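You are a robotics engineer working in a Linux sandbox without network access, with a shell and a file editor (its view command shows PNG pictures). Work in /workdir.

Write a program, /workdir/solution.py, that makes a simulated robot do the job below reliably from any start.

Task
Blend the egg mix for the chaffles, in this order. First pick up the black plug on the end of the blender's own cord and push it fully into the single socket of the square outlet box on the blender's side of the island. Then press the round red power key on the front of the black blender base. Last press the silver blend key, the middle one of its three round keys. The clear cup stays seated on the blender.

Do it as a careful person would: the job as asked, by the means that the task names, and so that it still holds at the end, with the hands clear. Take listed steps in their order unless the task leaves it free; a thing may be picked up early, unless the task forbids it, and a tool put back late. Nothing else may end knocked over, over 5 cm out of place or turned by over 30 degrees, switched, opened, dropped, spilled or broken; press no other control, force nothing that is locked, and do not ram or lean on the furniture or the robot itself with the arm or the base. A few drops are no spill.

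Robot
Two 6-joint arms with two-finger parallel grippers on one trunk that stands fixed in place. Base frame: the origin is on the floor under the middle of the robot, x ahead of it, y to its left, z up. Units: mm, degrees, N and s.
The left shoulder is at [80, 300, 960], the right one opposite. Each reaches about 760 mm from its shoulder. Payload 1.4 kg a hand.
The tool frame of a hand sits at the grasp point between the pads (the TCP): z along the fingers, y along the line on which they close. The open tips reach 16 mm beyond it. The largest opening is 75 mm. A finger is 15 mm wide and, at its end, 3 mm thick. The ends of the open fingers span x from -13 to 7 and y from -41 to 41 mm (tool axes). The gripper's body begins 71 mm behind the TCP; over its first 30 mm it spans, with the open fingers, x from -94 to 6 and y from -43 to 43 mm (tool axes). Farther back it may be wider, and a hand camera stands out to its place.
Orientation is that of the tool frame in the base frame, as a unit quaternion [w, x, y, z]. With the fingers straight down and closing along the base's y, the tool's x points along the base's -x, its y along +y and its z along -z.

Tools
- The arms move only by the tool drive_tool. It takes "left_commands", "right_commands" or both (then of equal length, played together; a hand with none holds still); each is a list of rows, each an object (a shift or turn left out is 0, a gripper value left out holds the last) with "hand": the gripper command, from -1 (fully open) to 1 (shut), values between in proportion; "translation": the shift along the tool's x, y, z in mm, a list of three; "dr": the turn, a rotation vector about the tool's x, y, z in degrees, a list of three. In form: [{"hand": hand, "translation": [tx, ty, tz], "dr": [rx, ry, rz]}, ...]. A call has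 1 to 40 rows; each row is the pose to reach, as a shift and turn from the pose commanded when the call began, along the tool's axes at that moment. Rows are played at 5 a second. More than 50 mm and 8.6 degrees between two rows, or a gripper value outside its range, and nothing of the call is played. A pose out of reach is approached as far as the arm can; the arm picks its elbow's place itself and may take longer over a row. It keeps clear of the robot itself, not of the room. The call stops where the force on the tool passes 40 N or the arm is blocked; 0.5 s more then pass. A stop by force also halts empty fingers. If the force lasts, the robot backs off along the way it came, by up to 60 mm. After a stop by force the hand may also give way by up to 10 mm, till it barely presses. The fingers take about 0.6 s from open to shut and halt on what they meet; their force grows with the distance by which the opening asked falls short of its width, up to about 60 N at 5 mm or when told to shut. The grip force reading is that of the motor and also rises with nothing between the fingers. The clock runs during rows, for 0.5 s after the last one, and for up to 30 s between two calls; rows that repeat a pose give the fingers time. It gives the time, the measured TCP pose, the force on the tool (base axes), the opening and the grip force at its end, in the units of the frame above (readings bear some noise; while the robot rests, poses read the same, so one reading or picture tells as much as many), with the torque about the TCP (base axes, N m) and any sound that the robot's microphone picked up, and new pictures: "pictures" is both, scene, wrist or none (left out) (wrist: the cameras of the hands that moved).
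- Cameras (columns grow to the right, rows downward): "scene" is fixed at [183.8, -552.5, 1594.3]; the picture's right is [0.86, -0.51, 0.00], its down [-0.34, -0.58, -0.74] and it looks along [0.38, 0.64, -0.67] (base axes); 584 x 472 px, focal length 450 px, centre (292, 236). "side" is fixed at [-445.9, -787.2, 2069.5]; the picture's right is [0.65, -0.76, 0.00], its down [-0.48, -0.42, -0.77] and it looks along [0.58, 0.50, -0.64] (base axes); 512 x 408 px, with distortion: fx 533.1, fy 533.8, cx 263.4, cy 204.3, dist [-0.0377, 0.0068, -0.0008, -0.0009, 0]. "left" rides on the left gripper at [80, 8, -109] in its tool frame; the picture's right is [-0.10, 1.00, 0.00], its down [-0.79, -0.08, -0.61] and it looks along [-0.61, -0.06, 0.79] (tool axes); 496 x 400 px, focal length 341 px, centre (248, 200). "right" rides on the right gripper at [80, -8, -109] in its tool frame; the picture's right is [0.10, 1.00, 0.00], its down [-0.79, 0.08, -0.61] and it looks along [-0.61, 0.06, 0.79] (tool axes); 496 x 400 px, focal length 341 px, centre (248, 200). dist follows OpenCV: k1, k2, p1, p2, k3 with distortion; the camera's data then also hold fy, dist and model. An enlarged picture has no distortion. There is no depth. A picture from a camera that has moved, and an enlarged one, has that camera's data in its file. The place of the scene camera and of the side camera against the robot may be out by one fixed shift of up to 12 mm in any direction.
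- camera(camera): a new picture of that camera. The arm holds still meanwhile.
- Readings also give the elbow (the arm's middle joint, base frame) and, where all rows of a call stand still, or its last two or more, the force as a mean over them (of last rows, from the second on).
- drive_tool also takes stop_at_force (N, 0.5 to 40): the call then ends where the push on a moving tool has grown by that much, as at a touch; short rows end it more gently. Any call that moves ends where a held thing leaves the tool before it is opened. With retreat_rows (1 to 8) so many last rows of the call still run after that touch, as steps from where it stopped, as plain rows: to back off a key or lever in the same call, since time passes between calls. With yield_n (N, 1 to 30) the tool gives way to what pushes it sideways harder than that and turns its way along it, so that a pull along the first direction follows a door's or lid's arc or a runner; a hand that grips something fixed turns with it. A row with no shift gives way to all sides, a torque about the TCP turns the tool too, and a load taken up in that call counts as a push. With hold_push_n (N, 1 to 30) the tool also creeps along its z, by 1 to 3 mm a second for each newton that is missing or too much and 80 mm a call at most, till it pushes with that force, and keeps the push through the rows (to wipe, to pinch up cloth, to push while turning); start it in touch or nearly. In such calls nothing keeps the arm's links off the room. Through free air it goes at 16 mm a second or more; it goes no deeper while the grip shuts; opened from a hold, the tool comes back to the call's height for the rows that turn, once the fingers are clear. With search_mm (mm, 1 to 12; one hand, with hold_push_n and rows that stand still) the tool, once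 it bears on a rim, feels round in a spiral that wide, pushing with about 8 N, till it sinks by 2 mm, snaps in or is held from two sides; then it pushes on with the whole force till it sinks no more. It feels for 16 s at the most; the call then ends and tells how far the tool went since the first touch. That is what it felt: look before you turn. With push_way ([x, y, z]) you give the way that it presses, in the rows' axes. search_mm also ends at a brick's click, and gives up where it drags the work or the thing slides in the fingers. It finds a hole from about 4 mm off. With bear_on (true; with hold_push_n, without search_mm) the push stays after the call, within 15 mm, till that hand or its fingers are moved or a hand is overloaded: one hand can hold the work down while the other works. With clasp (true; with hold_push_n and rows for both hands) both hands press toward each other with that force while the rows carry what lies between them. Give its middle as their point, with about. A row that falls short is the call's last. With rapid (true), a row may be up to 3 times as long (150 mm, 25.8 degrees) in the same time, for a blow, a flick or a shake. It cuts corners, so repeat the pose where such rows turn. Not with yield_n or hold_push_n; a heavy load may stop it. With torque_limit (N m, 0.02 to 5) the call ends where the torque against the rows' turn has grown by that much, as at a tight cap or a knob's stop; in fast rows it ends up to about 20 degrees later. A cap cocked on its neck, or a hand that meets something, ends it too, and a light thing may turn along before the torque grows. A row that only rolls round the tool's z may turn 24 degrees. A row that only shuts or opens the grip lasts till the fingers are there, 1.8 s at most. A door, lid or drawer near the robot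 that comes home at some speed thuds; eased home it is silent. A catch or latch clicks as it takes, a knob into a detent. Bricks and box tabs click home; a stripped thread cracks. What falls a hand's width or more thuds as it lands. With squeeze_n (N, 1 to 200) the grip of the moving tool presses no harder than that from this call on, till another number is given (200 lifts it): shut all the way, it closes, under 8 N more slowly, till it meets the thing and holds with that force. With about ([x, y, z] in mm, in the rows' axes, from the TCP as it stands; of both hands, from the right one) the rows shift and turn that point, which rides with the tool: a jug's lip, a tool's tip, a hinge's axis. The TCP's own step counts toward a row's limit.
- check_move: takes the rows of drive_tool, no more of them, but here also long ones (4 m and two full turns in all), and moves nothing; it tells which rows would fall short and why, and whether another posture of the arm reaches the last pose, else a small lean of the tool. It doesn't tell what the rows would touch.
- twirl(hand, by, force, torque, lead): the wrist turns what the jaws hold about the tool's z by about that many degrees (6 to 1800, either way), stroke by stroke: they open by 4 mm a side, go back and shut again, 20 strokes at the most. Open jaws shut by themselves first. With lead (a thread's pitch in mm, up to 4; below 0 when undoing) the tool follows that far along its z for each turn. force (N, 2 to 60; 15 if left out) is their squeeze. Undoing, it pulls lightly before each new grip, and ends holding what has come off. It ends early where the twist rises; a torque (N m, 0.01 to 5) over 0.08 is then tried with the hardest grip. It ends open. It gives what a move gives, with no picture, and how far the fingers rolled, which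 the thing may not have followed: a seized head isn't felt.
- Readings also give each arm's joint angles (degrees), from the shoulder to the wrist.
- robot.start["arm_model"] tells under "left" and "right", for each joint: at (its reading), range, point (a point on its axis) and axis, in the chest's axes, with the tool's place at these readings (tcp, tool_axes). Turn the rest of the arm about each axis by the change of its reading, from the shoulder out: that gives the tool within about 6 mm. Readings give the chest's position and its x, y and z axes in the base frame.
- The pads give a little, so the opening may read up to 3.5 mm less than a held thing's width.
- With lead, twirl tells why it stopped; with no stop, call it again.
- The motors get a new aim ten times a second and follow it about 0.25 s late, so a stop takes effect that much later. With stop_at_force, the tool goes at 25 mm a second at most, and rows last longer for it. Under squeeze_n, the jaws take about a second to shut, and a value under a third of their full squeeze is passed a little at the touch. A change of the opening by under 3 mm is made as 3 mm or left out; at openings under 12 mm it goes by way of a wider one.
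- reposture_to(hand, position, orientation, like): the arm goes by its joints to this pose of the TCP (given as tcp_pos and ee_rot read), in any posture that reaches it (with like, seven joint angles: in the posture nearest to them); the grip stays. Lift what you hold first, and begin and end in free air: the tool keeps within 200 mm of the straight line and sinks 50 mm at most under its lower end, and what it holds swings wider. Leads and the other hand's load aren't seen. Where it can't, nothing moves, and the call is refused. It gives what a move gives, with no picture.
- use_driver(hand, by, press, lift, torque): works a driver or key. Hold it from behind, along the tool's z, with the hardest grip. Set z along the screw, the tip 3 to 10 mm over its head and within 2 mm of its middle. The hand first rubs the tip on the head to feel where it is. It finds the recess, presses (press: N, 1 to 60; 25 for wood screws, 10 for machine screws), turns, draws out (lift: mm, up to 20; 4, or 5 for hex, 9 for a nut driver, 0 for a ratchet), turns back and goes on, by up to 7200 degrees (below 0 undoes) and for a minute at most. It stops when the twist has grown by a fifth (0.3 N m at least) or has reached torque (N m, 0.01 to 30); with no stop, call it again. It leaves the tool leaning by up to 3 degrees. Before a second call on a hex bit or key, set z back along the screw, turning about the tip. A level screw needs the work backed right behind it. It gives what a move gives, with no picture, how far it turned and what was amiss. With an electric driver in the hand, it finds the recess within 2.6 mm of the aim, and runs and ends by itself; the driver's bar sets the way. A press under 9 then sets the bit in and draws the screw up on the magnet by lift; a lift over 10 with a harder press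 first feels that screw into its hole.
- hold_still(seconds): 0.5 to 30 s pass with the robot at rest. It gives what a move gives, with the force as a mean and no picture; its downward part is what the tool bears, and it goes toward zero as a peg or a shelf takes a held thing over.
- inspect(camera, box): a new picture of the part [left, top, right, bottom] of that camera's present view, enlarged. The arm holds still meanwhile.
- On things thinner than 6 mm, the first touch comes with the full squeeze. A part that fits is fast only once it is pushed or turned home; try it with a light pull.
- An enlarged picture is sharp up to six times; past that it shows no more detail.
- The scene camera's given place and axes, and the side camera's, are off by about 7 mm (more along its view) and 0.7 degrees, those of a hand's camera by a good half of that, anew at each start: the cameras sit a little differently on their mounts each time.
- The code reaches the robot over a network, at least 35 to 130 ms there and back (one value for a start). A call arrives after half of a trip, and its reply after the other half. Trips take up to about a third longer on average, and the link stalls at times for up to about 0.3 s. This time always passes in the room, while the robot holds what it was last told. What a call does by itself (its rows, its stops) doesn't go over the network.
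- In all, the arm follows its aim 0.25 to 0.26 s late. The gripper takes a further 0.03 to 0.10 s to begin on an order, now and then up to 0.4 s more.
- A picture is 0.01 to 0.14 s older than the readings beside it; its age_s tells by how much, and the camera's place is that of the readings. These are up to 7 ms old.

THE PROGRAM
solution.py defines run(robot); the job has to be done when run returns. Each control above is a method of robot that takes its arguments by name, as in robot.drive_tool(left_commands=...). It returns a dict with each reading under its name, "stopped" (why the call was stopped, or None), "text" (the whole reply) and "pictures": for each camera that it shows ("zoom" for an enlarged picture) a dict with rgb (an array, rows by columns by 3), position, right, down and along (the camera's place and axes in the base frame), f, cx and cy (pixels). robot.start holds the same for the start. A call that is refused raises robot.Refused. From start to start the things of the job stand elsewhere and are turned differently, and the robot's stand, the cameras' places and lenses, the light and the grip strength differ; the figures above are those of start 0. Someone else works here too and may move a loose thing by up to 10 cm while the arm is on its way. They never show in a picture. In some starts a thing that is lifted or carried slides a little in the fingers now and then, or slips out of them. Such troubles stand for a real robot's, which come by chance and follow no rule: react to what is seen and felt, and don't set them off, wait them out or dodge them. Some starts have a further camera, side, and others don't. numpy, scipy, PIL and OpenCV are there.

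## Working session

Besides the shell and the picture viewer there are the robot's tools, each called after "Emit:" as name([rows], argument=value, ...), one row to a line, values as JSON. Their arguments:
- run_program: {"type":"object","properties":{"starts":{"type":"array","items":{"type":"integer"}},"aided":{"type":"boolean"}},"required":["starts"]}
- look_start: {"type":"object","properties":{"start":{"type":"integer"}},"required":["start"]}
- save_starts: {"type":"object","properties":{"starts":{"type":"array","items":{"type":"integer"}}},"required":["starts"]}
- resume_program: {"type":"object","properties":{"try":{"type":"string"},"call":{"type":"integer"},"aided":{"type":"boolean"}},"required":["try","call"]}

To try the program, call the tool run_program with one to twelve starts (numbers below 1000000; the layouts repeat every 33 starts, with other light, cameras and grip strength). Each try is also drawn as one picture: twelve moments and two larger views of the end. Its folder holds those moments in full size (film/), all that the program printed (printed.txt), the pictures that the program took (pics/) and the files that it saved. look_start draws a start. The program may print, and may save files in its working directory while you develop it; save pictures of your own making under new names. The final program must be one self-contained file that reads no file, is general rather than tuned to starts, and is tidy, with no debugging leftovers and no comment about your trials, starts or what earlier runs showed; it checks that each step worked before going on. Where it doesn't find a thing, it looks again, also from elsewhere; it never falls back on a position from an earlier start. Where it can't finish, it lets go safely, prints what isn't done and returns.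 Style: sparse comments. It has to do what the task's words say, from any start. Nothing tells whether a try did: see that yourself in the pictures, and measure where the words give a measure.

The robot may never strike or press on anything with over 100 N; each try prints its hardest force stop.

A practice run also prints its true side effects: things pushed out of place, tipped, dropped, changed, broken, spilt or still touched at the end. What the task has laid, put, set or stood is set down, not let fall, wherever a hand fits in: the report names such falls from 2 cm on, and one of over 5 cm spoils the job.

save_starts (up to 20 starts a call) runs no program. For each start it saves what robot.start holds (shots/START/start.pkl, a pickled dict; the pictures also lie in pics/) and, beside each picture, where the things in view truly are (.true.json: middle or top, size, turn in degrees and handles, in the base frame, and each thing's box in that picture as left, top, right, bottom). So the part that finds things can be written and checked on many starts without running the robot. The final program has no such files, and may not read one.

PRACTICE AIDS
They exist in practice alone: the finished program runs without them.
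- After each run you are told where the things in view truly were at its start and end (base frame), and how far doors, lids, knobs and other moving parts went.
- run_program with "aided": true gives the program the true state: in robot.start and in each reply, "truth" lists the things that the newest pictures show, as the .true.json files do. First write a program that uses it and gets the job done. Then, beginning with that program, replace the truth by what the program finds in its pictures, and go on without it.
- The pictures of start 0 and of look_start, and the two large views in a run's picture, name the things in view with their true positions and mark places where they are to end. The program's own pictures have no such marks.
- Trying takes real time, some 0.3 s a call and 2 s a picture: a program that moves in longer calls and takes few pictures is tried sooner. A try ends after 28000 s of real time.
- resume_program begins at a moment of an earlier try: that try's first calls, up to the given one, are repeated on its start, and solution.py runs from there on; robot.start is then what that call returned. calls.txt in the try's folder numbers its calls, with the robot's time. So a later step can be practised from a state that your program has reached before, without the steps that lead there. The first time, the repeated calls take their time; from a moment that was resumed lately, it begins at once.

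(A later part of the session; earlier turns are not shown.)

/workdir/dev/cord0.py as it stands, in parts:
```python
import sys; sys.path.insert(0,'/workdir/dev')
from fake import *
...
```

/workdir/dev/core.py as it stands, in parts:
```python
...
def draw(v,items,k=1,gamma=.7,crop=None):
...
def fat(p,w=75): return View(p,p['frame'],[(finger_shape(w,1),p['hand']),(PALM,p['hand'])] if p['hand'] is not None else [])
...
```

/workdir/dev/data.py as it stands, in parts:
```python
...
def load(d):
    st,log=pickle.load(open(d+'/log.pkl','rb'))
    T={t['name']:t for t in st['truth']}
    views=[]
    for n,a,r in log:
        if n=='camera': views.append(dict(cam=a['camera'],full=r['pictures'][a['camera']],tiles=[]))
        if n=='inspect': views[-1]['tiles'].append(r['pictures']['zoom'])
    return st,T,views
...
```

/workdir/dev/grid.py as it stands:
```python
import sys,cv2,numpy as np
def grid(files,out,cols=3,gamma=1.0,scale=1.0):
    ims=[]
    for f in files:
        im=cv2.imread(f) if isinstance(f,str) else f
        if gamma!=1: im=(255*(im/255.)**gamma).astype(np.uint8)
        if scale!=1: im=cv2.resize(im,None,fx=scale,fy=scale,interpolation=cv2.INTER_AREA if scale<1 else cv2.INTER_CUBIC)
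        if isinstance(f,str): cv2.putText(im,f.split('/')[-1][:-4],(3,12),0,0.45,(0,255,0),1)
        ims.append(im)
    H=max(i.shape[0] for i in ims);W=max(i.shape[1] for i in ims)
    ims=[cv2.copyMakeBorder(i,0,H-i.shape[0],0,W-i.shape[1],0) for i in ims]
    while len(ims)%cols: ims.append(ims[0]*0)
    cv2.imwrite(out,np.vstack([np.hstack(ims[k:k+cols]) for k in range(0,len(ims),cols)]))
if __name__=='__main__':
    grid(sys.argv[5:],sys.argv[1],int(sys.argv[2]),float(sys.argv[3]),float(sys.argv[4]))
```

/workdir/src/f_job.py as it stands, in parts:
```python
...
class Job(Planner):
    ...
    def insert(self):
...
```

```bash
cd /workdir; cat > dev/sm.sh <<'EOF'
#!/bin/bash
# sm.sh run start [from] [count]
grep -E "miss|MISSED|FAILED|give|take|shut|held|grasp|STOP|SHORT|pushed|entered|press" /workdir/runs/$1_start$2/dbg.txt | cut -c1-150 | sed 's/az roll skew slant girth spare room free worth//; s/   */ /g' | awk '{ if ($1=="miss") printf "%s", $2$3" "$4" "$5; else print "\n"$0 }' | grep -v '^$' | tail -n +${3:-1} | head -${4:-40}
EOF
chmod +x dev/sm.sh; for n in 0 13 15 18; do echo "=== $n"; dev/sm.sh 022 $n 1 42; done
```

```text
=== 0
 grasp [-86. 15. 15. 59.5 32. 14. 5.5 -1.4 5.5]
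 grasp [-82. 0. 21.1 60.2 32. 15.3 13.4 -8. -13.1]
[32.5 40.6 137.6]
 grasp [-82. 0. 17.2 61.3 32. 25. 6.2 -5.5 3.7]
[3.1 6.7 39.6][10.61.9 40.7] [7.8 2.6 36.[7.8 2.5 36.[7.7 2.5 36.
STOP left stopped in row 2 (left hand): the arm was blocked (hand on something outside); the commanded pose is now the measured one
MISSED the plug gives way before the fingers
 grasp [ 6. 0. 6.1 -47.2 20. 47.8 5.9 18.8 3.1]
MISSED the plug has turned away
 grasp [ 6. 0. 5.6 -47.4 20. 47.7 6.2 18.8 3.7]
MISSED the plug has turned away
=== 13
 grasp [-14. 15. 16.8 58.7 20. 56.8 8.2 1.9 -14.9]
 grasp [-14. 15. 17. 58.9 20. 54.9 4. 2.2 -19. ]
[16.20.7 86. ]
 grasp [-14. 15. 16. 58.9 20. 55.7 4. 1.4 -19.5]
[0.6 5.3 41.5][-3.63.1 25.5] [-4.83.5 2.1] [-3.25. -1. ]
38s shut 19.2 | true [687. 77. 951.] -19.0 16
 held [-2. -0.2 1.5] 73.57 [-0. -1. 0.]
 give L [-36. 93. -93.] R [70. 85. -0.] cord [ 0.3 0.9 -0.1] hook [-0.9 0.3 0. ] [ 588.8 64.8 1048.1] 4
 held [-2.1 -0.6 2.1] 73.02 [ 0. -1. 0.]
[-0.2 -16.4 71.3][4.1 2.6 38.2][0.4 -1. 13.7][0.3 1.1 -0.9]
61s shut 22.4 | true [ 598. 82. 1034.] -18.0 95
 held [ 0.1 0.2 29.2] -179.45 [ 1. -0. -0.]
 take L [ -67. 84. -100.] R [ 55. 85. 100.] cord [ 0.6 0.8 -0.1] hook [ 0.2 -0. 1. ] [ 591.4 63.7 1048.3] 32
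 held [ 0.3 0.3 28.7] -178.93 [1. 0. 0.]
[15.42.7 66.7] [6.6 -4.8 39.1][-1.41. 14.3] [5.1 -5.9 -1.4][-2.-3.6 0.1] 
92s shut 32.0 | true [ 587. 83. 1061.] 156.0 92
 held [-2.5 -2.5 -1.6] 62.64 [-1. 0.1 -0.1]
134s entered rel [-0.1 2.7 6.7] yaw -2.0 lean [-0.2 -1.1] | true [-0. 1.4 8.5] 135.0 3
STOP left stopped in row 13 (left hand): the arm was blocked (hand on something outside); the commanded pose is now the measured one
pushed 28 6.57
STOP left stopped in row 13 (left hand): the arm was blocked; the commanded pose is now the measured one
pushed 31 6.14
STOP left stopped in row 12 (left hand): the arm was blocked; the commanded pose is now the measured one
pushed 34 4.65
STOP left stopped in row 11 (left hand): the arm was blocked; the commanded pose is now the measured one
pushed 36 5.28
MISSED the plug did not go home
 give L [-79. 91. -78.] R [ 70. 100. 80.] cord [0.7 0.7 0.2] hook [ 0.2 0.1 -1. ] [ 592.6 62.6 1051.4] 6
 held [-6.3 -0.9 -1.9] 56.95 [ 1. 0. -0.]
[-28.-17. 74.] [1.9 0.1 39.[-2.90.6 11.9] [2. -0.2 -1.9]
201s shut 22.4 | true [ 617. 78. 1049.] 23.0 81
 held [-14.7 0.8 29.1] 155.61 [-1. 0. 0.]
 take L [ -37. 42. -107.] R [ 70. 85. -40.] cord [0.1 1. 0.2] hook [ 0.7 -0.2 0.6] [ 611.7 30.9 1042.8] 32
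 held [-18.4 0.5 32.7] 153.48 [-1. -0. 0.]
[14.5-7.7 80.4] [1.9 1.4 34.[-0.4-0.3 12.4] [0.60.6 0. ]
226s shut 29.0 | true [ 611. 45. 1041.] -16.0 76
 held [ 2.7 -0.2 0.9] 54.79 [-1. -0. 0.]
265s entered rel [ 0.2 5.9 15.4] yaw -4.1 lean [-0.4 -3.7] | true [ 0.7 0.7 17.5] -48.0 17
287s entered rel [ 1.3 0.1 16.4] yaw 1.1 lean [-0.7 -2.4] | true [ 0.7 -3.5 17.5] -45.0 17
315s entered rel [-11.4 -12.5 6.6] yaw -1.5 lean [-2.4 -6.6] | true [-1.4 4.2 14.5] -45.0 7
STOP left stopped in row 16 (left hand): the arm was blocked; the commanded pose is now the measured one
pushed 28 nan
=== 15
 grasp [-50. 0. 15.1 -24. 32. 21. 42.3 -0.2 -15.9]
 grasp [-50. 0. 8.8 -29.7 32. 21.8 29. 0.9 -14.6]
[17.9 0.5 136.7]
 grasp [-54. 0. 1.3 -31.8 32. 17.7 16.7 -0.4 -14.5]
[0.6 1.7 22.8][2.2 8.2 17.4][-1.1-5.5 -8.2] [-1.8-5.2 -9.6] [-4.5-7.8 2.4] 
46s shut 0.0 | true [616. 123. 928.] 57.0 67
MISSED the fingers did not close squarely on the plug
 grasp [-22. 0. 11.3 -33.5 32. 24.2 3.7 3. -14.2]
 grasp [-10. 15. 13.7 -18.4 32. 27.2 11.1 2.5 -18. ]
[5.5 -9.8 190.4]
 grasp [-34. 0. 11.9 -14.8 32. 25.5 11.1 2.9 -18.1]
[-14.-13.6 62.8] [-12.59. 15.8] [8.1 0.8 -8.4]
MISSED the plug went out of sight
 grasp [-34. 0. 2.1 -34.7 32. 26.1 22.9 0.1 -10.7]
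MISSED the plug went out of sight
 grasp [-18. 0. 17.1 -20.1 32. 50.2 13.1 4.7 -9.4]
 grasp [-18. 0. 18.1 -23.1 32. 50.1 8. 5.6 -11.2]
[22.7-6.5 89. ]
 grasp [-26. 0. 17.2 -20.2 32. 49.4 10. 4.5 -14.3]
[-2.-0.5 42.4] [3.60.8 8.2] [-5.1.7 18.4] [2.3 1. -12.4][-1.6-5.4 -0.6] 
162s shut 33.3 | true [619. 133. 925.] 45.0 88
 held [-11.8 -9.2 3.7] -19.34 [-1. -0.1 -0.2]
 give L [ -80. 65. -173.] R [85. 85. -0.] cord [0.1 0.7 0.7] hook [ 1. -0.1 -0. ] [ 504. 100.1 1055.7] 6
 held [-14.9 -11. 13.7] -33.99 [-1. 0. -0.1]
MISSED the plug went out of sight
 give L [-46. 77. 75.] R [ 55. 70. 100.] cord [-0.2 1. -0.1] hook [-0.3 -0.2 -0.9] [ 550.2 100.5 1047.8] 8
 held [-27.1 -16.9 20.1] -42.09 [-1. -0.1 -0.2]
MISSED the plug went out of sight
 give L [-19. 69. 91.] R [ 70. 85. -80.] cord [-0.5 0.9 0.1] hook [-0.2 -0. -1. ] [ 575. 59. 1039.7] 8
 held [-27.4 -14.9 15.5] -37.73 [-1. -0.2 -0.1]
[-9.2 22.3 103.6]
MISSED the plug went out of sight
FAILED the plug was not found
=== 18
 grasp [ 2. 0. 7. -44.6 20. 42.1 7.9 17.8 4.9]
 grasp [ 2. 0. 7.2 -47.1 20. 42.6 6.1 18.5 2.2]
[6.2 3.7 82.5]
 grasp [ 2. 0. 6.4 -47.2 20. 42.6 6.1 18.5 2.8]
[-5.4-1.5 35.3] [2.4 -1.3 15.9][0.60.6 1.7] 
38s shut 18.9 | true [541. -27. 929.] 171.0 95
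 held [ 4.7 -0.4 1. ] -34.23 [ 0. -1. 0.]
 give L [-76. 87. 92.] R [70. 70. -0.] cord [0.3 0.9 0.1] hook [ 0.9 -0.3 -0. ] [ 577.7 -12.8 1039.9] 6
 held [ 2.8 -0.8 3. ] -33.47 [ 0. -1. 0.]
[-12.21.1 60.5] [-2.14.4 30.2] [3. 1.5 12.8][-0.60.6 -1.8] 
62s shut 22.2 | true [ 574. -3. 1050.] 153.0 88
 held [-17.6 -0.1 31.6] 149.77 [-1. 0. -0.]
 take L [-65. 77. -68.] R [55. 85. 0.] cord [0.5 0.7 0.4] hook [ 0.8 -0.6 -0. ] [ 583.2 -9.6 1045.7] 20
 held [-18.1 -0.4 32.4] 149.74 [-1. 0. -0.]
[-0.712.4 78.7] [8.5 1.6 33.1][-0.61.9 13.4] [0.4 -1.7 0.7]
87s shut 18.9 | true [ 579. 2. 1045.] 146.0 71
 held [ 0.5 -0.2 -0.4] 59.71 [-0. 1. 0.]
119s entered rel [ 0.3 0.7 10.3] yaw -0.8 lean [-0.7 0.5] | true [ 0. 0. 12.5] 134.0 1
STOP left stopped in row 14 (left hand): the arm was blocked; the commanded pose is now the measured one
pushed 28 nan
STOP left stopped in row 15 (left hand): the arm was blocked; the commanded pose is now the measured one
pushed 31 nan
STOP left stopped in row 13 (left hand): the arm was blocked; the commanded pose is now the measured one
pushed 34 5.72
STOP left stopped in row 13 (left hand): the arm was blocked; the commanded pose is now the measured one
pushed 36 5.92
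MISSED the plug did not go home
 give L [-46. 98. -63.] R [ 70. 85. -20.] cord [0.2 0.9 0.3] hook [-0.9 0.3 -0.3] [ 549.1 24.6 1052.3] 4
 held [-4.9 -0.4 1.2] 55.95 [ 0.1 -1. -0. ]
[1.9 10.3 62.8][-0.14.9 38.4] [0.6 -1.9 12.2][-0.50.7 -1.4] 
186s shut 22.2 | true [ 546. 38. 1063.] 171.0 76
 held [-18.3 1.1 31.5] 149.84 [ 1. -0. 0.]
 take L [-83. 88. -99.] R [ 70. 85. 100.] cord [ 0.8 0.6 -0.1] hook [ 0.2 -0. 1. ] [ 560.5 26. 1046.5] 32
 held [-14.6 0.6 25.2] 149.37 [1. 0. 0.]
[-13.-29.5 98.9] [-8.1-0.1 39.8] [-1.83.4 17. ][5.60.2 0.8] [-0.1-3.9 -0.7] 
213s shut 26.1 | true [ 546. 31. 1050.] 0.0 97
 held [27.8 0.9 7.2] 19.0 [-1. -0. 0.]
 give L [-79. 90. 77.] R [ 70. 85. 100.] cord [-0.5 0.9 0.1] hook [-0.2 -0. -1. ] [ 541.2 25.6 1049.9] 6
MISSED the plug slipped out of the fingers
MISSED the plug cannot be gripped where it lies
FAILED the plug was not found
```

View /workdir/runs/022_start2/shots.png

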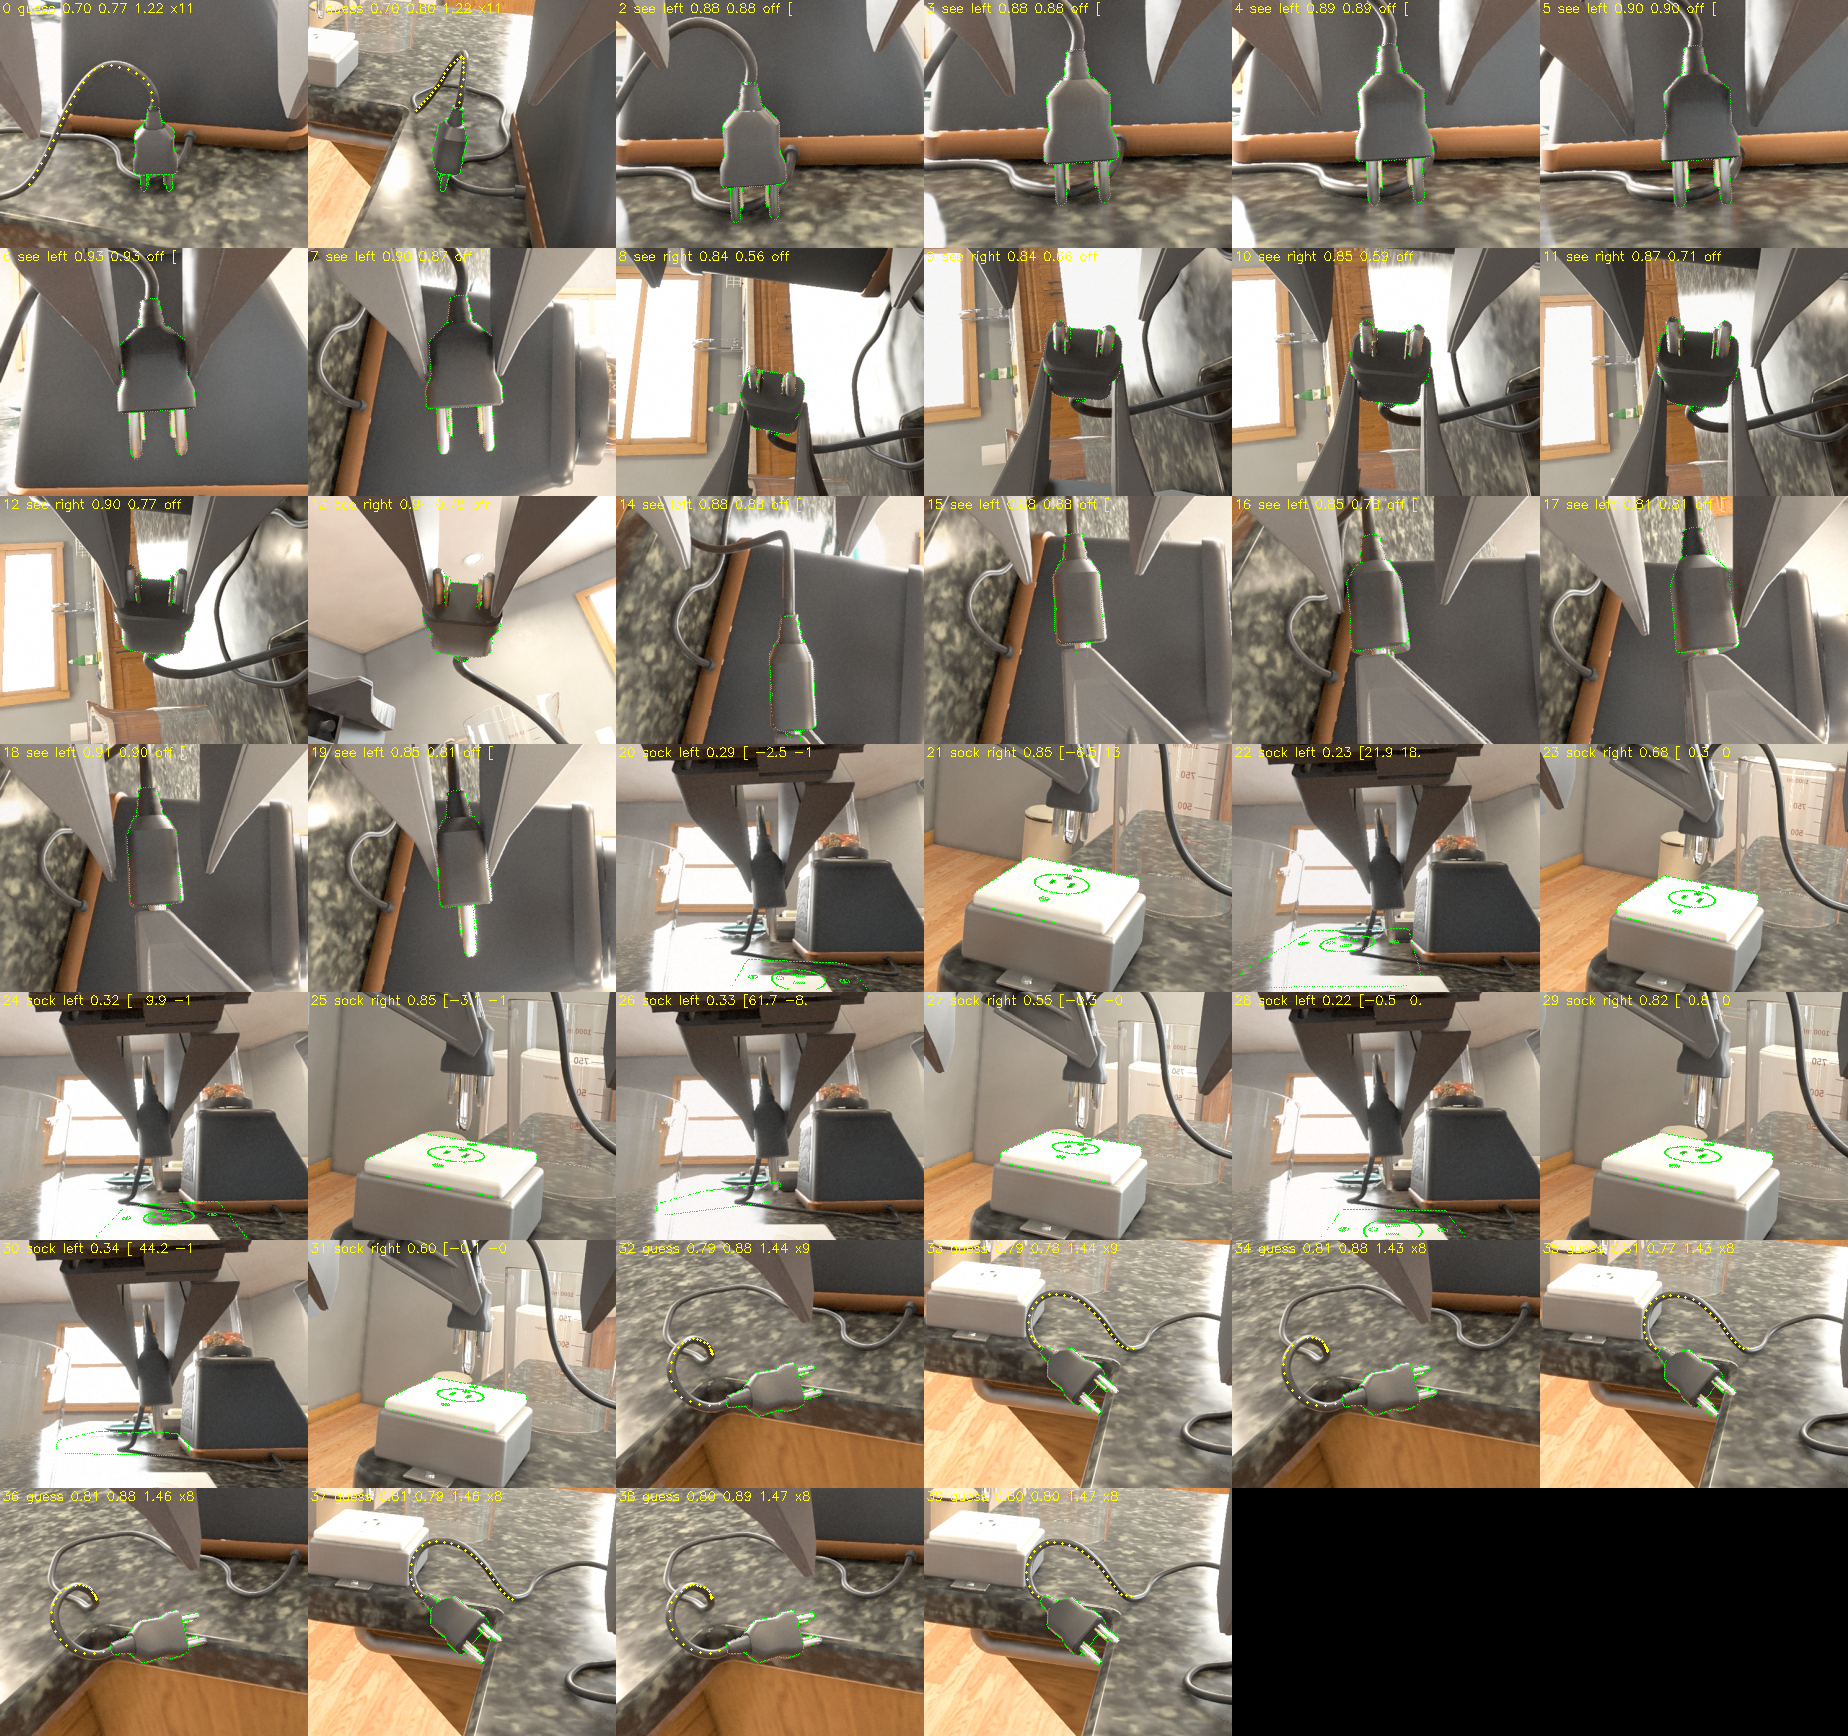

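```bash
cd /workdir/dev; cat > sh.py <<'EOF'
# sh.py run:start:i,j,k-l ...   montage of kept views
import sys; sys.path.insert(0,'/workdir/dev')
from core import *
from grid import grid
ims=[]; k=.62; cols=6
for a in sys.argv[1:]:
    if a.startswith('k='): k=float(a[2:]); cols=int(1860/(496*k)); continue
    r,n,idx=a.split(':'); K=[x for x in pickle.load(open(f'/workdir/runs/{r}_start{n}/kept.pkl','rb')) if 'plug' in x]
    for part in idx.split(','):
        lo,_,hi=part.partition('-')
        for i in range(int(lo),int(hi or lo)+1):
            if i>=len(K): break
            x=K[i]; v=fat(x['view']); v.hiders=[]
            items=[(PLUG,x['plug'])] if not x['items'] else list(zip([PLUG,SOCKET] if len(x['items'])==2 else [SOCKET if x['tag'].startswith('sock') else PANEL],x['items']))
            im=draw(v,items,k=k)[::-1,::-1].copy(); cv2.putText(im,f"{n}#{i} {x['tag'][:18]}",(2,12),0,.42,(0,255,255),1); ims.append(im)
grid(ims,'/workdir/view/a.png',cols)
EOF
grep -E "both|sock|pushed|entered" ../runs/022_start18/dbg.txt | cut -c1-140 | head -42;  grep -E "both|sock|pushed|entered" ../runs/022_start13/dbg.txt | cut -c1-140 | sed -n 2,16p
```

```text
socket 0.97 0.97 [619.  278.3 947.1] [ -1.    2.2 -45. ]
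102s #23 sock left 0.86 [-0.8  0.4 -0.3 -2.   0.1 -0.5] 
102s #24 sock right 0.67 [ 3.  -5.8  3.  -0.4  0.4  0.1] 
102s #25 both 0.79 rel [-0.9 -2.8 46.8] yaw -0.9 lean [ 2.8 -0.5] | true [ 0.  -2.8 46.5] 135.0 3
102s #26 both 0.84 rel [-0.9 -2.8 46.8] yaw -0.9 lean [ 2.8 -0.5] | true [ 0.  -2.8 46.5] 135.0 3
105s #27 both 0.79 rel [-1.5  0.5 48.1] yaw 1.5 lean [-1.2 -1.5] | true [-2.1  0.7 48.5] 136.0 2
105s #28 both 0.81 rel [-1.5  0.5 48.1] yaw 1.5 lean [-1.2 -1.5] | true [-2.1  0.7 48.5] 136.0 2
108s #29 both 0.85 rel [ 1.8  1.5 25.2] yaw 0.5 lean [-0.2 -0.6] | true [ 2.1  2.1 25.5] 135.0 0
108s #30 both 0.79 rel [ 1.8  1.5 25.2] yaw 0.5 lean [-0.2 -0.6] | true [ 2.1  2.1 25.5] 135.0 0
110s #31 both 0.85 rel [ 0.2 -1.9 23.6] yaw -0.5 lean [0.  0.2] | true [ 0.  -1.4 23.5] 134.0 0
110s #32 both 0.81 rel [ 0.2 -1.9 23.6] yaw -0.5 lean [0.  0.2] | true [ 0.  -1.4 23.5] 134.0 0
113s #33 both 0.83 rel [-1.6 -0.6 21.8] yaw 0.1 lean [0.2 0.2] | true [-1.4 -0.  21.5] 134.0 0
113s #34 both 0.80 rel [-1.6 -0.6 21.8] yaw 0.1 lean [0.2 0.2] | true [-1.4 -0.  21.5] 134.0 0
115s #35 both 0.85 rel [-0.3  0.4 22.2] yaw -0.2 lean [ 0.2 -0.1] | true [ 0.   0.  22.5] 134.0 0
115s #36 both 0.82 rel [-0.3  0.4 22.2] yaw -0.2 lean [ 0.2 -0.1] | true [ 0.   0.  22.5] 134.0 0
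119s  entered rel [ 0.3  0.7 10.3] yaw -0.8 lean [-0.7  0.5] | true [ 0.   0.  12.5] 134.0 1
123s #37 sock left 0.76 [-1.9  5.2  0.3 -1.1  0.   2.8] 
123s #38 sock right 0.73 [ 0.7 -0.6  0.   0.1 -0.  -0.2] 
123s #39 both out 0.52 rel [-0.3  0.8  5.6] yaw -1.6 lean [-1.7 -1.4] | true [-0.7  0.7  5.5] 135.0 2
123s #40 both out 0.52 rel [-0.3  0.8  5.6] yaw -1.6 lean [-1.7 -1.4] | true [-0.7  0.7  5.5] 135.0 2
pushed 28  nan
133s #41 sock left 0.69 [-1.3  1.7 -0.6  0.6 -0.1 -1. ] 
133s #42 sock right 0.73 [ 0.3 -0.3 -0.  -0.  -0.  -0.1] 
133s #43 both out 0.53 rel [-0.2 -0.2  5.2] yaw 0.1 lean [-1.9 -3.2] | true [-0.7  0.7  5.5] 135.0 2
133s #44 both out 0.53 rel [-0.2 -0.2  5.2] yaw 0.1 lean [-1.9 -3.2] | true [-0.7  0.7  5.5] 135.0 2
pushed 31  nan
142s #45 sock left 0.74 [ 1.7 -2.2 -0.3 -0.5 -0.   0.7] 
142s #46 sock right 0.74 [ 0.5  0.3 -0.1  0.1 -0.  -0.2] 
142s #47 both out 0.68 rel [ 0.3 -2.5  5.7] yaw -0.1 lean [-2.6  0.7] | true [-0.7  0.7  5.5] 135.0 2
142s #48 both out 0.68 rel [ 0.3 -2.5  5.7] yaw -0.1 lean [-2.6  0.7] | true [-0.7  0.7  5.5] 135.0 2
pushed 34  5.72
151s #49 sock left 0.71 [ 1.8 -1.5  0.5 -0.4  0.2  4.1] 
151s #50 sock right 0.72 [ 0.2 -0.  -0.   0.   0.  -0. ] 
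151s #51 both out 0.56 rel [ 0.2 -0.8  5.9] yaw 1.3 lean [-2.9 -0.9] | true [-0.7  0.7  5.5] 135.0 2
151s #52 both out 0.56 rel [ 0.2 -0.8  5.9] yaw 1.3 lean [-2.9 -0.9] | true [-0.7  0.7  5.5] 135.0 2
pushed 36  5.92
107s #21 sock left 0.32 [ 2.9  3.1 -1.5 -0.5 -0.8 -0.6] 
107s #22 both 0.72 rel [ 2.1 -6.3 50. ] yaw 0.3 lean [0.2 0.8] | true [ 2.1 -2.1 49.5] 135.0 4
110s #23 sock left 0.47 [-0.3 -0.5  0.6 -0.3  0.1  1.6] 
110s #24 both 0.79 rel [-0.7  5.3 32.2] yaw -3.6 lean [-0.2 -3.9] | true [-1.4  5.7 32.5] 135.0 6
112s #25 both 0.73 rel [-0.3  0.  25. ] yaw 3.5 lean [-1.  -2.9] | true [-0.7  0.7 24.5] 138.0 2
116s #26 both 0.79 rel [-1.   2.1 21.9] yaw 0.9 lean [1.1 1.3] | true [-0.7  0.7 22.5] 135.0 2
118s #27 both 0.76 rel [ 1.1 -0.6 23.3] yaw 0.5 lean [-0.2 -0.3] | true [ 0.7 -2.1 23.5] 134.0 0
121s #28 sock left 0.48 [-0.1  0.1 -0.  -0.  -0.  -0.1] 
121s #29 both 0.76 rel [-1.1  0.7 22.7] yaw -1.0 lean [ 0.1 -0.2] | true [-1.4 -0.  22.5] 134.0 1
124s #30 both 0.76 rel [ 0.8 -0.8 23.1] yaw 1.0 lean [-0.1  0.1] | true [ 0.7 -2.1 23.5] 135.0 1
127s #31 both 0.77 rel [-1.1  0.4 24.4] yaw 0.7 lean [-0.1  0.4] | true [-0.7 -0.7 24.5] 134.0 1
130s #32 sock left 0.49 [-0.8 -0.7  0.3 -0.2 -0.3  0.2] 
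130s #33 both 0.77 rel [ 0.1  1.  22.1] yaw -2.0 lean [-0.4 -0.9] | true [ 0.   0.  22.5] 134.0 1
134s  entered rel [-0.1  2.7  6.7] yaw -2.0 lean [-0.2 -1.1] | true [-0.   1.4  8.5] 135.0 3
139s #34 sock left 0.70 [-3.1 -7.6  1.2 -0.3  0.5  0.5] 
```

```bash
cd /workdir/dev; python sh.py k=.75 022:18:25,26,35,36,39,40,51,52 022:13:22,33,35,37 022:7:13,14,15; grep -E "both|sock|pushed|entered" ../runs/022_start7/dbg.txt | cut -c1-140
```

```text
socket 0.96 0.96 [629.6 268.9 965.2] [ -0.1  -1.9 -47. ]
43s #7 sock left 0.72 [-0.  12.2 -2.7 -0.2  1.3  1.3] 
43s #8 both 0.83 rel [ 9.3 -6.1 51.4] yaw -4.1 lean [-1.3 -1.5] | true [ 9.2 -7.8 51.5] 134.0 2
46s #9 both 0.81 rel [-3.2 -0.9 51. ] yaw 3.0 lean [-1.4 -0.9] | true [-2.8 -1.4 50.5] 139.0 2
48s #10 both 0.87 rel [ 0.3  2.4 22.6] yaw 0.0 lean [-0.  -0.7] | true [ 0.7  0.7 22.5] 136.0 1
51s #11 both 0.89 rel [-1.1 -0.2 20.5] yaw -0.5 lean [0.4 0.2] | true [-0.7 -2.1 20.5] 136.0 0
53s #12 both 0.86 rel [-1.   0.4 22.6] yaw 0.3 lean [0.1 0.1] | true [-0.7 -0.7 22.5] 137.0 0
56s  entered rel [ 0.1  1.4 12.5] yaw -0.2 lean [ 0.3 -0.1] | true [ 0.   0.  13.5] 136.0 0
63s #13 sock left 0.76 [-5.9 -8.9  1.2 -0.5  0.8  0.9] 
63s #14 both out 0.61 rel [-2.1  0.2 -0.2] yaw 0.4 lean [-0.6 -0. ] | true [0.7 0.7 0.5] 135.0 1
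pushed 28 snap -0.22
```

View /workdir/view/a.png

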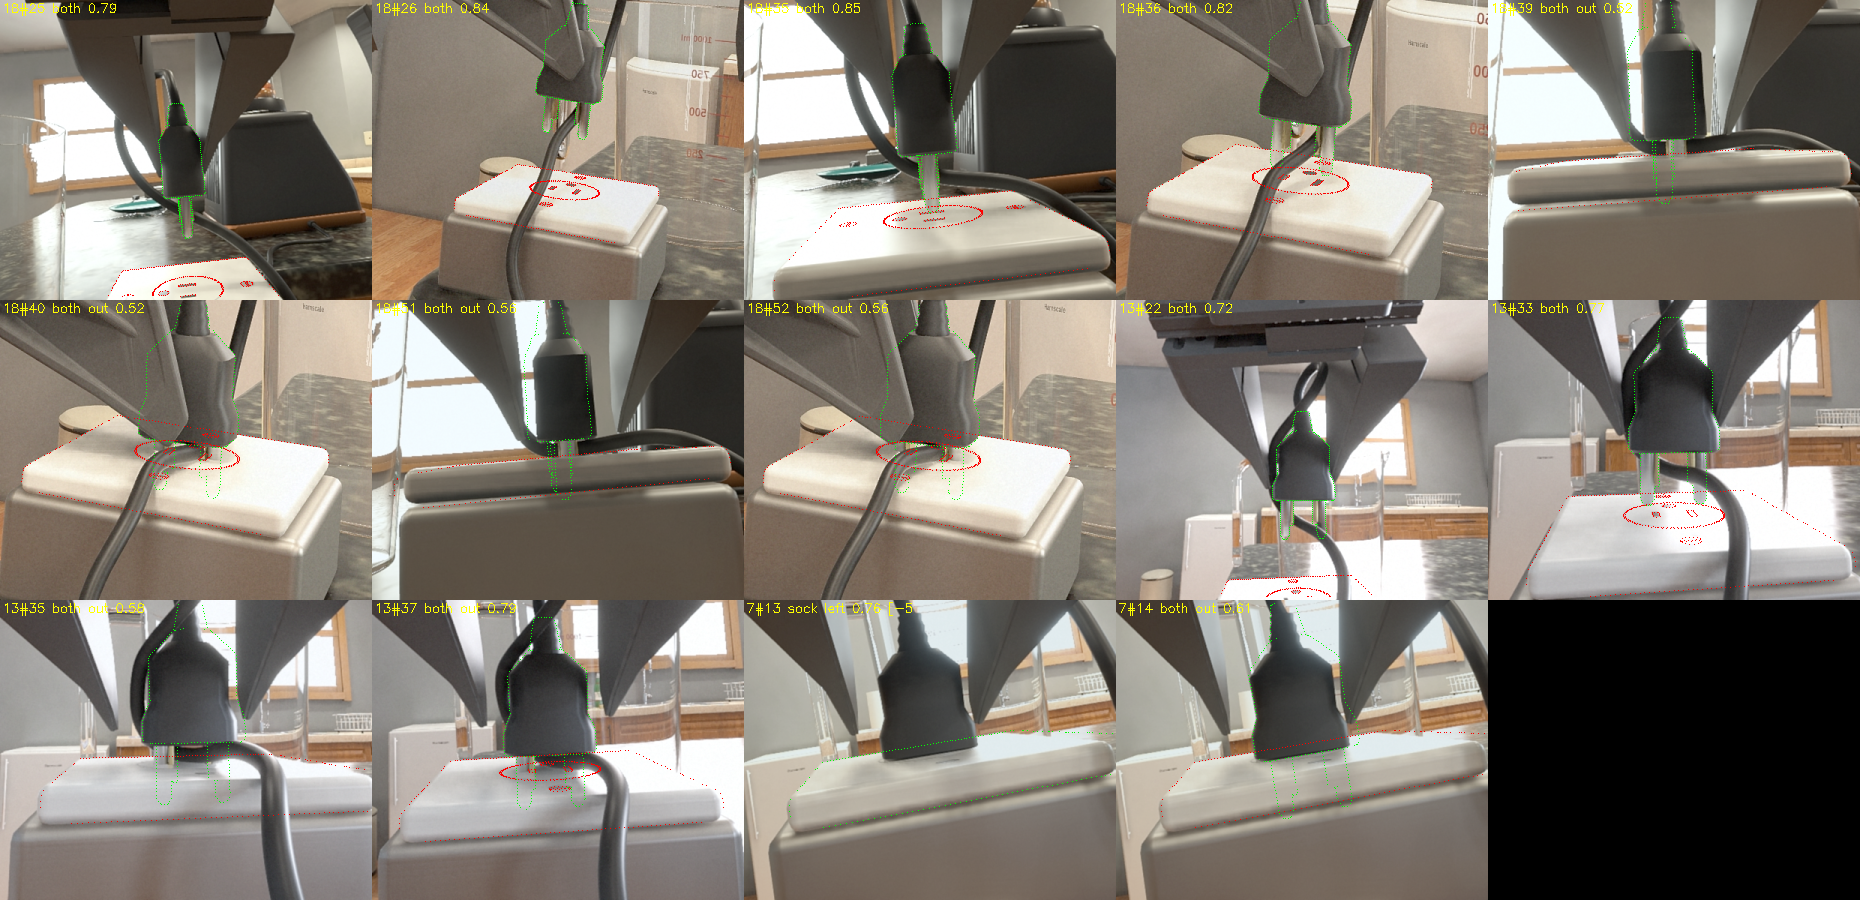

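```bash
cd /workdir/dev; grep -E "#" ../runs/022_start15/dbg.txt | cut -c1-170 | head -14; python sh.py k=.62 022:15:0-11
```

```text
12s #0 guess 0.74 0.60 1.11 x12 at [622.7 164.2 963.9] yaw -154 tilt 65 | true [600. 139. 929.] 33.0 67
12s #1 guess 0.74 0.85 1.11 x12 at [612.2 139.3 931.1] yaw -148 tilt 66 | true [600. 139. 929.] 33.0 67
12s #2 guess 0.66 0.65 0.83 x12 at [537.5  29.8 911.8] yaw -101 tilt 65 | true [600. 139. 929.] 33.0 67
12s #3 guess 0.66 0.50 0.83 x12 at [554.9  38.3 907.7] yaw -94 tilt 64 | true [600. 139. 929.] 33.0 67
12s #4 guess 0.62 0.43 0.74 x1 at [607.3 242.3 970.4] yaw -170 tilt 71 | true [600. 139. 929.] 33.0 67
12s #5 guess 0.62 0.52 0.74 x1 at [580.4 233.4 967.9] yaw -172 tilt 69 | true [600. 139. 929.] 33.0 67
30s #6 see left 0.77 0.64 off [  2.6 -25.4   3.5  -6.   -1.8   5.8] at [624.  138.7 966. ] yaw -147 tilt 71 | true [600. 139. 929.] 33.0 67
32s #7 see left 0.66 0.23 off [-11.   11.2   3.5  -5.7   4.    3.4] at [612.6 149.9 953.9] yaw -144 tilt 74 | true [600. 139. 929.] 33.0 67
34s #8 see left 0.72 0.28 off [ 8.3  5.6 -3.3  0.8 -4.4 10.5] at [618.7 153.7 935. ] yaw -133 tilt 76 | true [600. 139. 929.] 33.0 67
37s #9 see left 0.58 0.18 off [-5.   3.6  3.5  6.8 -4.8 13.1] at [611.6 154.3 938.4] yaw -120 tilt 76 | true [614. 132. 924.] 47.0 88
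41s #10 see left 0.54 0.24 off [-7.6  2.   5.9  3.2 -3.  14.3] at [602.6 152.7 943.9] yaw -105 tilt 78 | true [614. 129. 924.] 51.0 90
44s #11 see left 0.61 0.21 off [ 2.2 -3.4 -1.8 -1.2  2.5 17.5] at [604.7 145.2 942.7] yaw -88 tilt 75 | true [615. 124. 927.] 57.0 73
55s #12 guess 0.65 0.52 1.11 x11 at [611.6 123.8 909. ] yaw -123 tilt 67 | true [616. 123. 928.] 59.0 67
55s #13 guess 0.65 0.74 1.11 x11 at [628.6 120.5 926.9] yaw -122 tilt 66 | true [616. 123. 928.] 59.0 67
```

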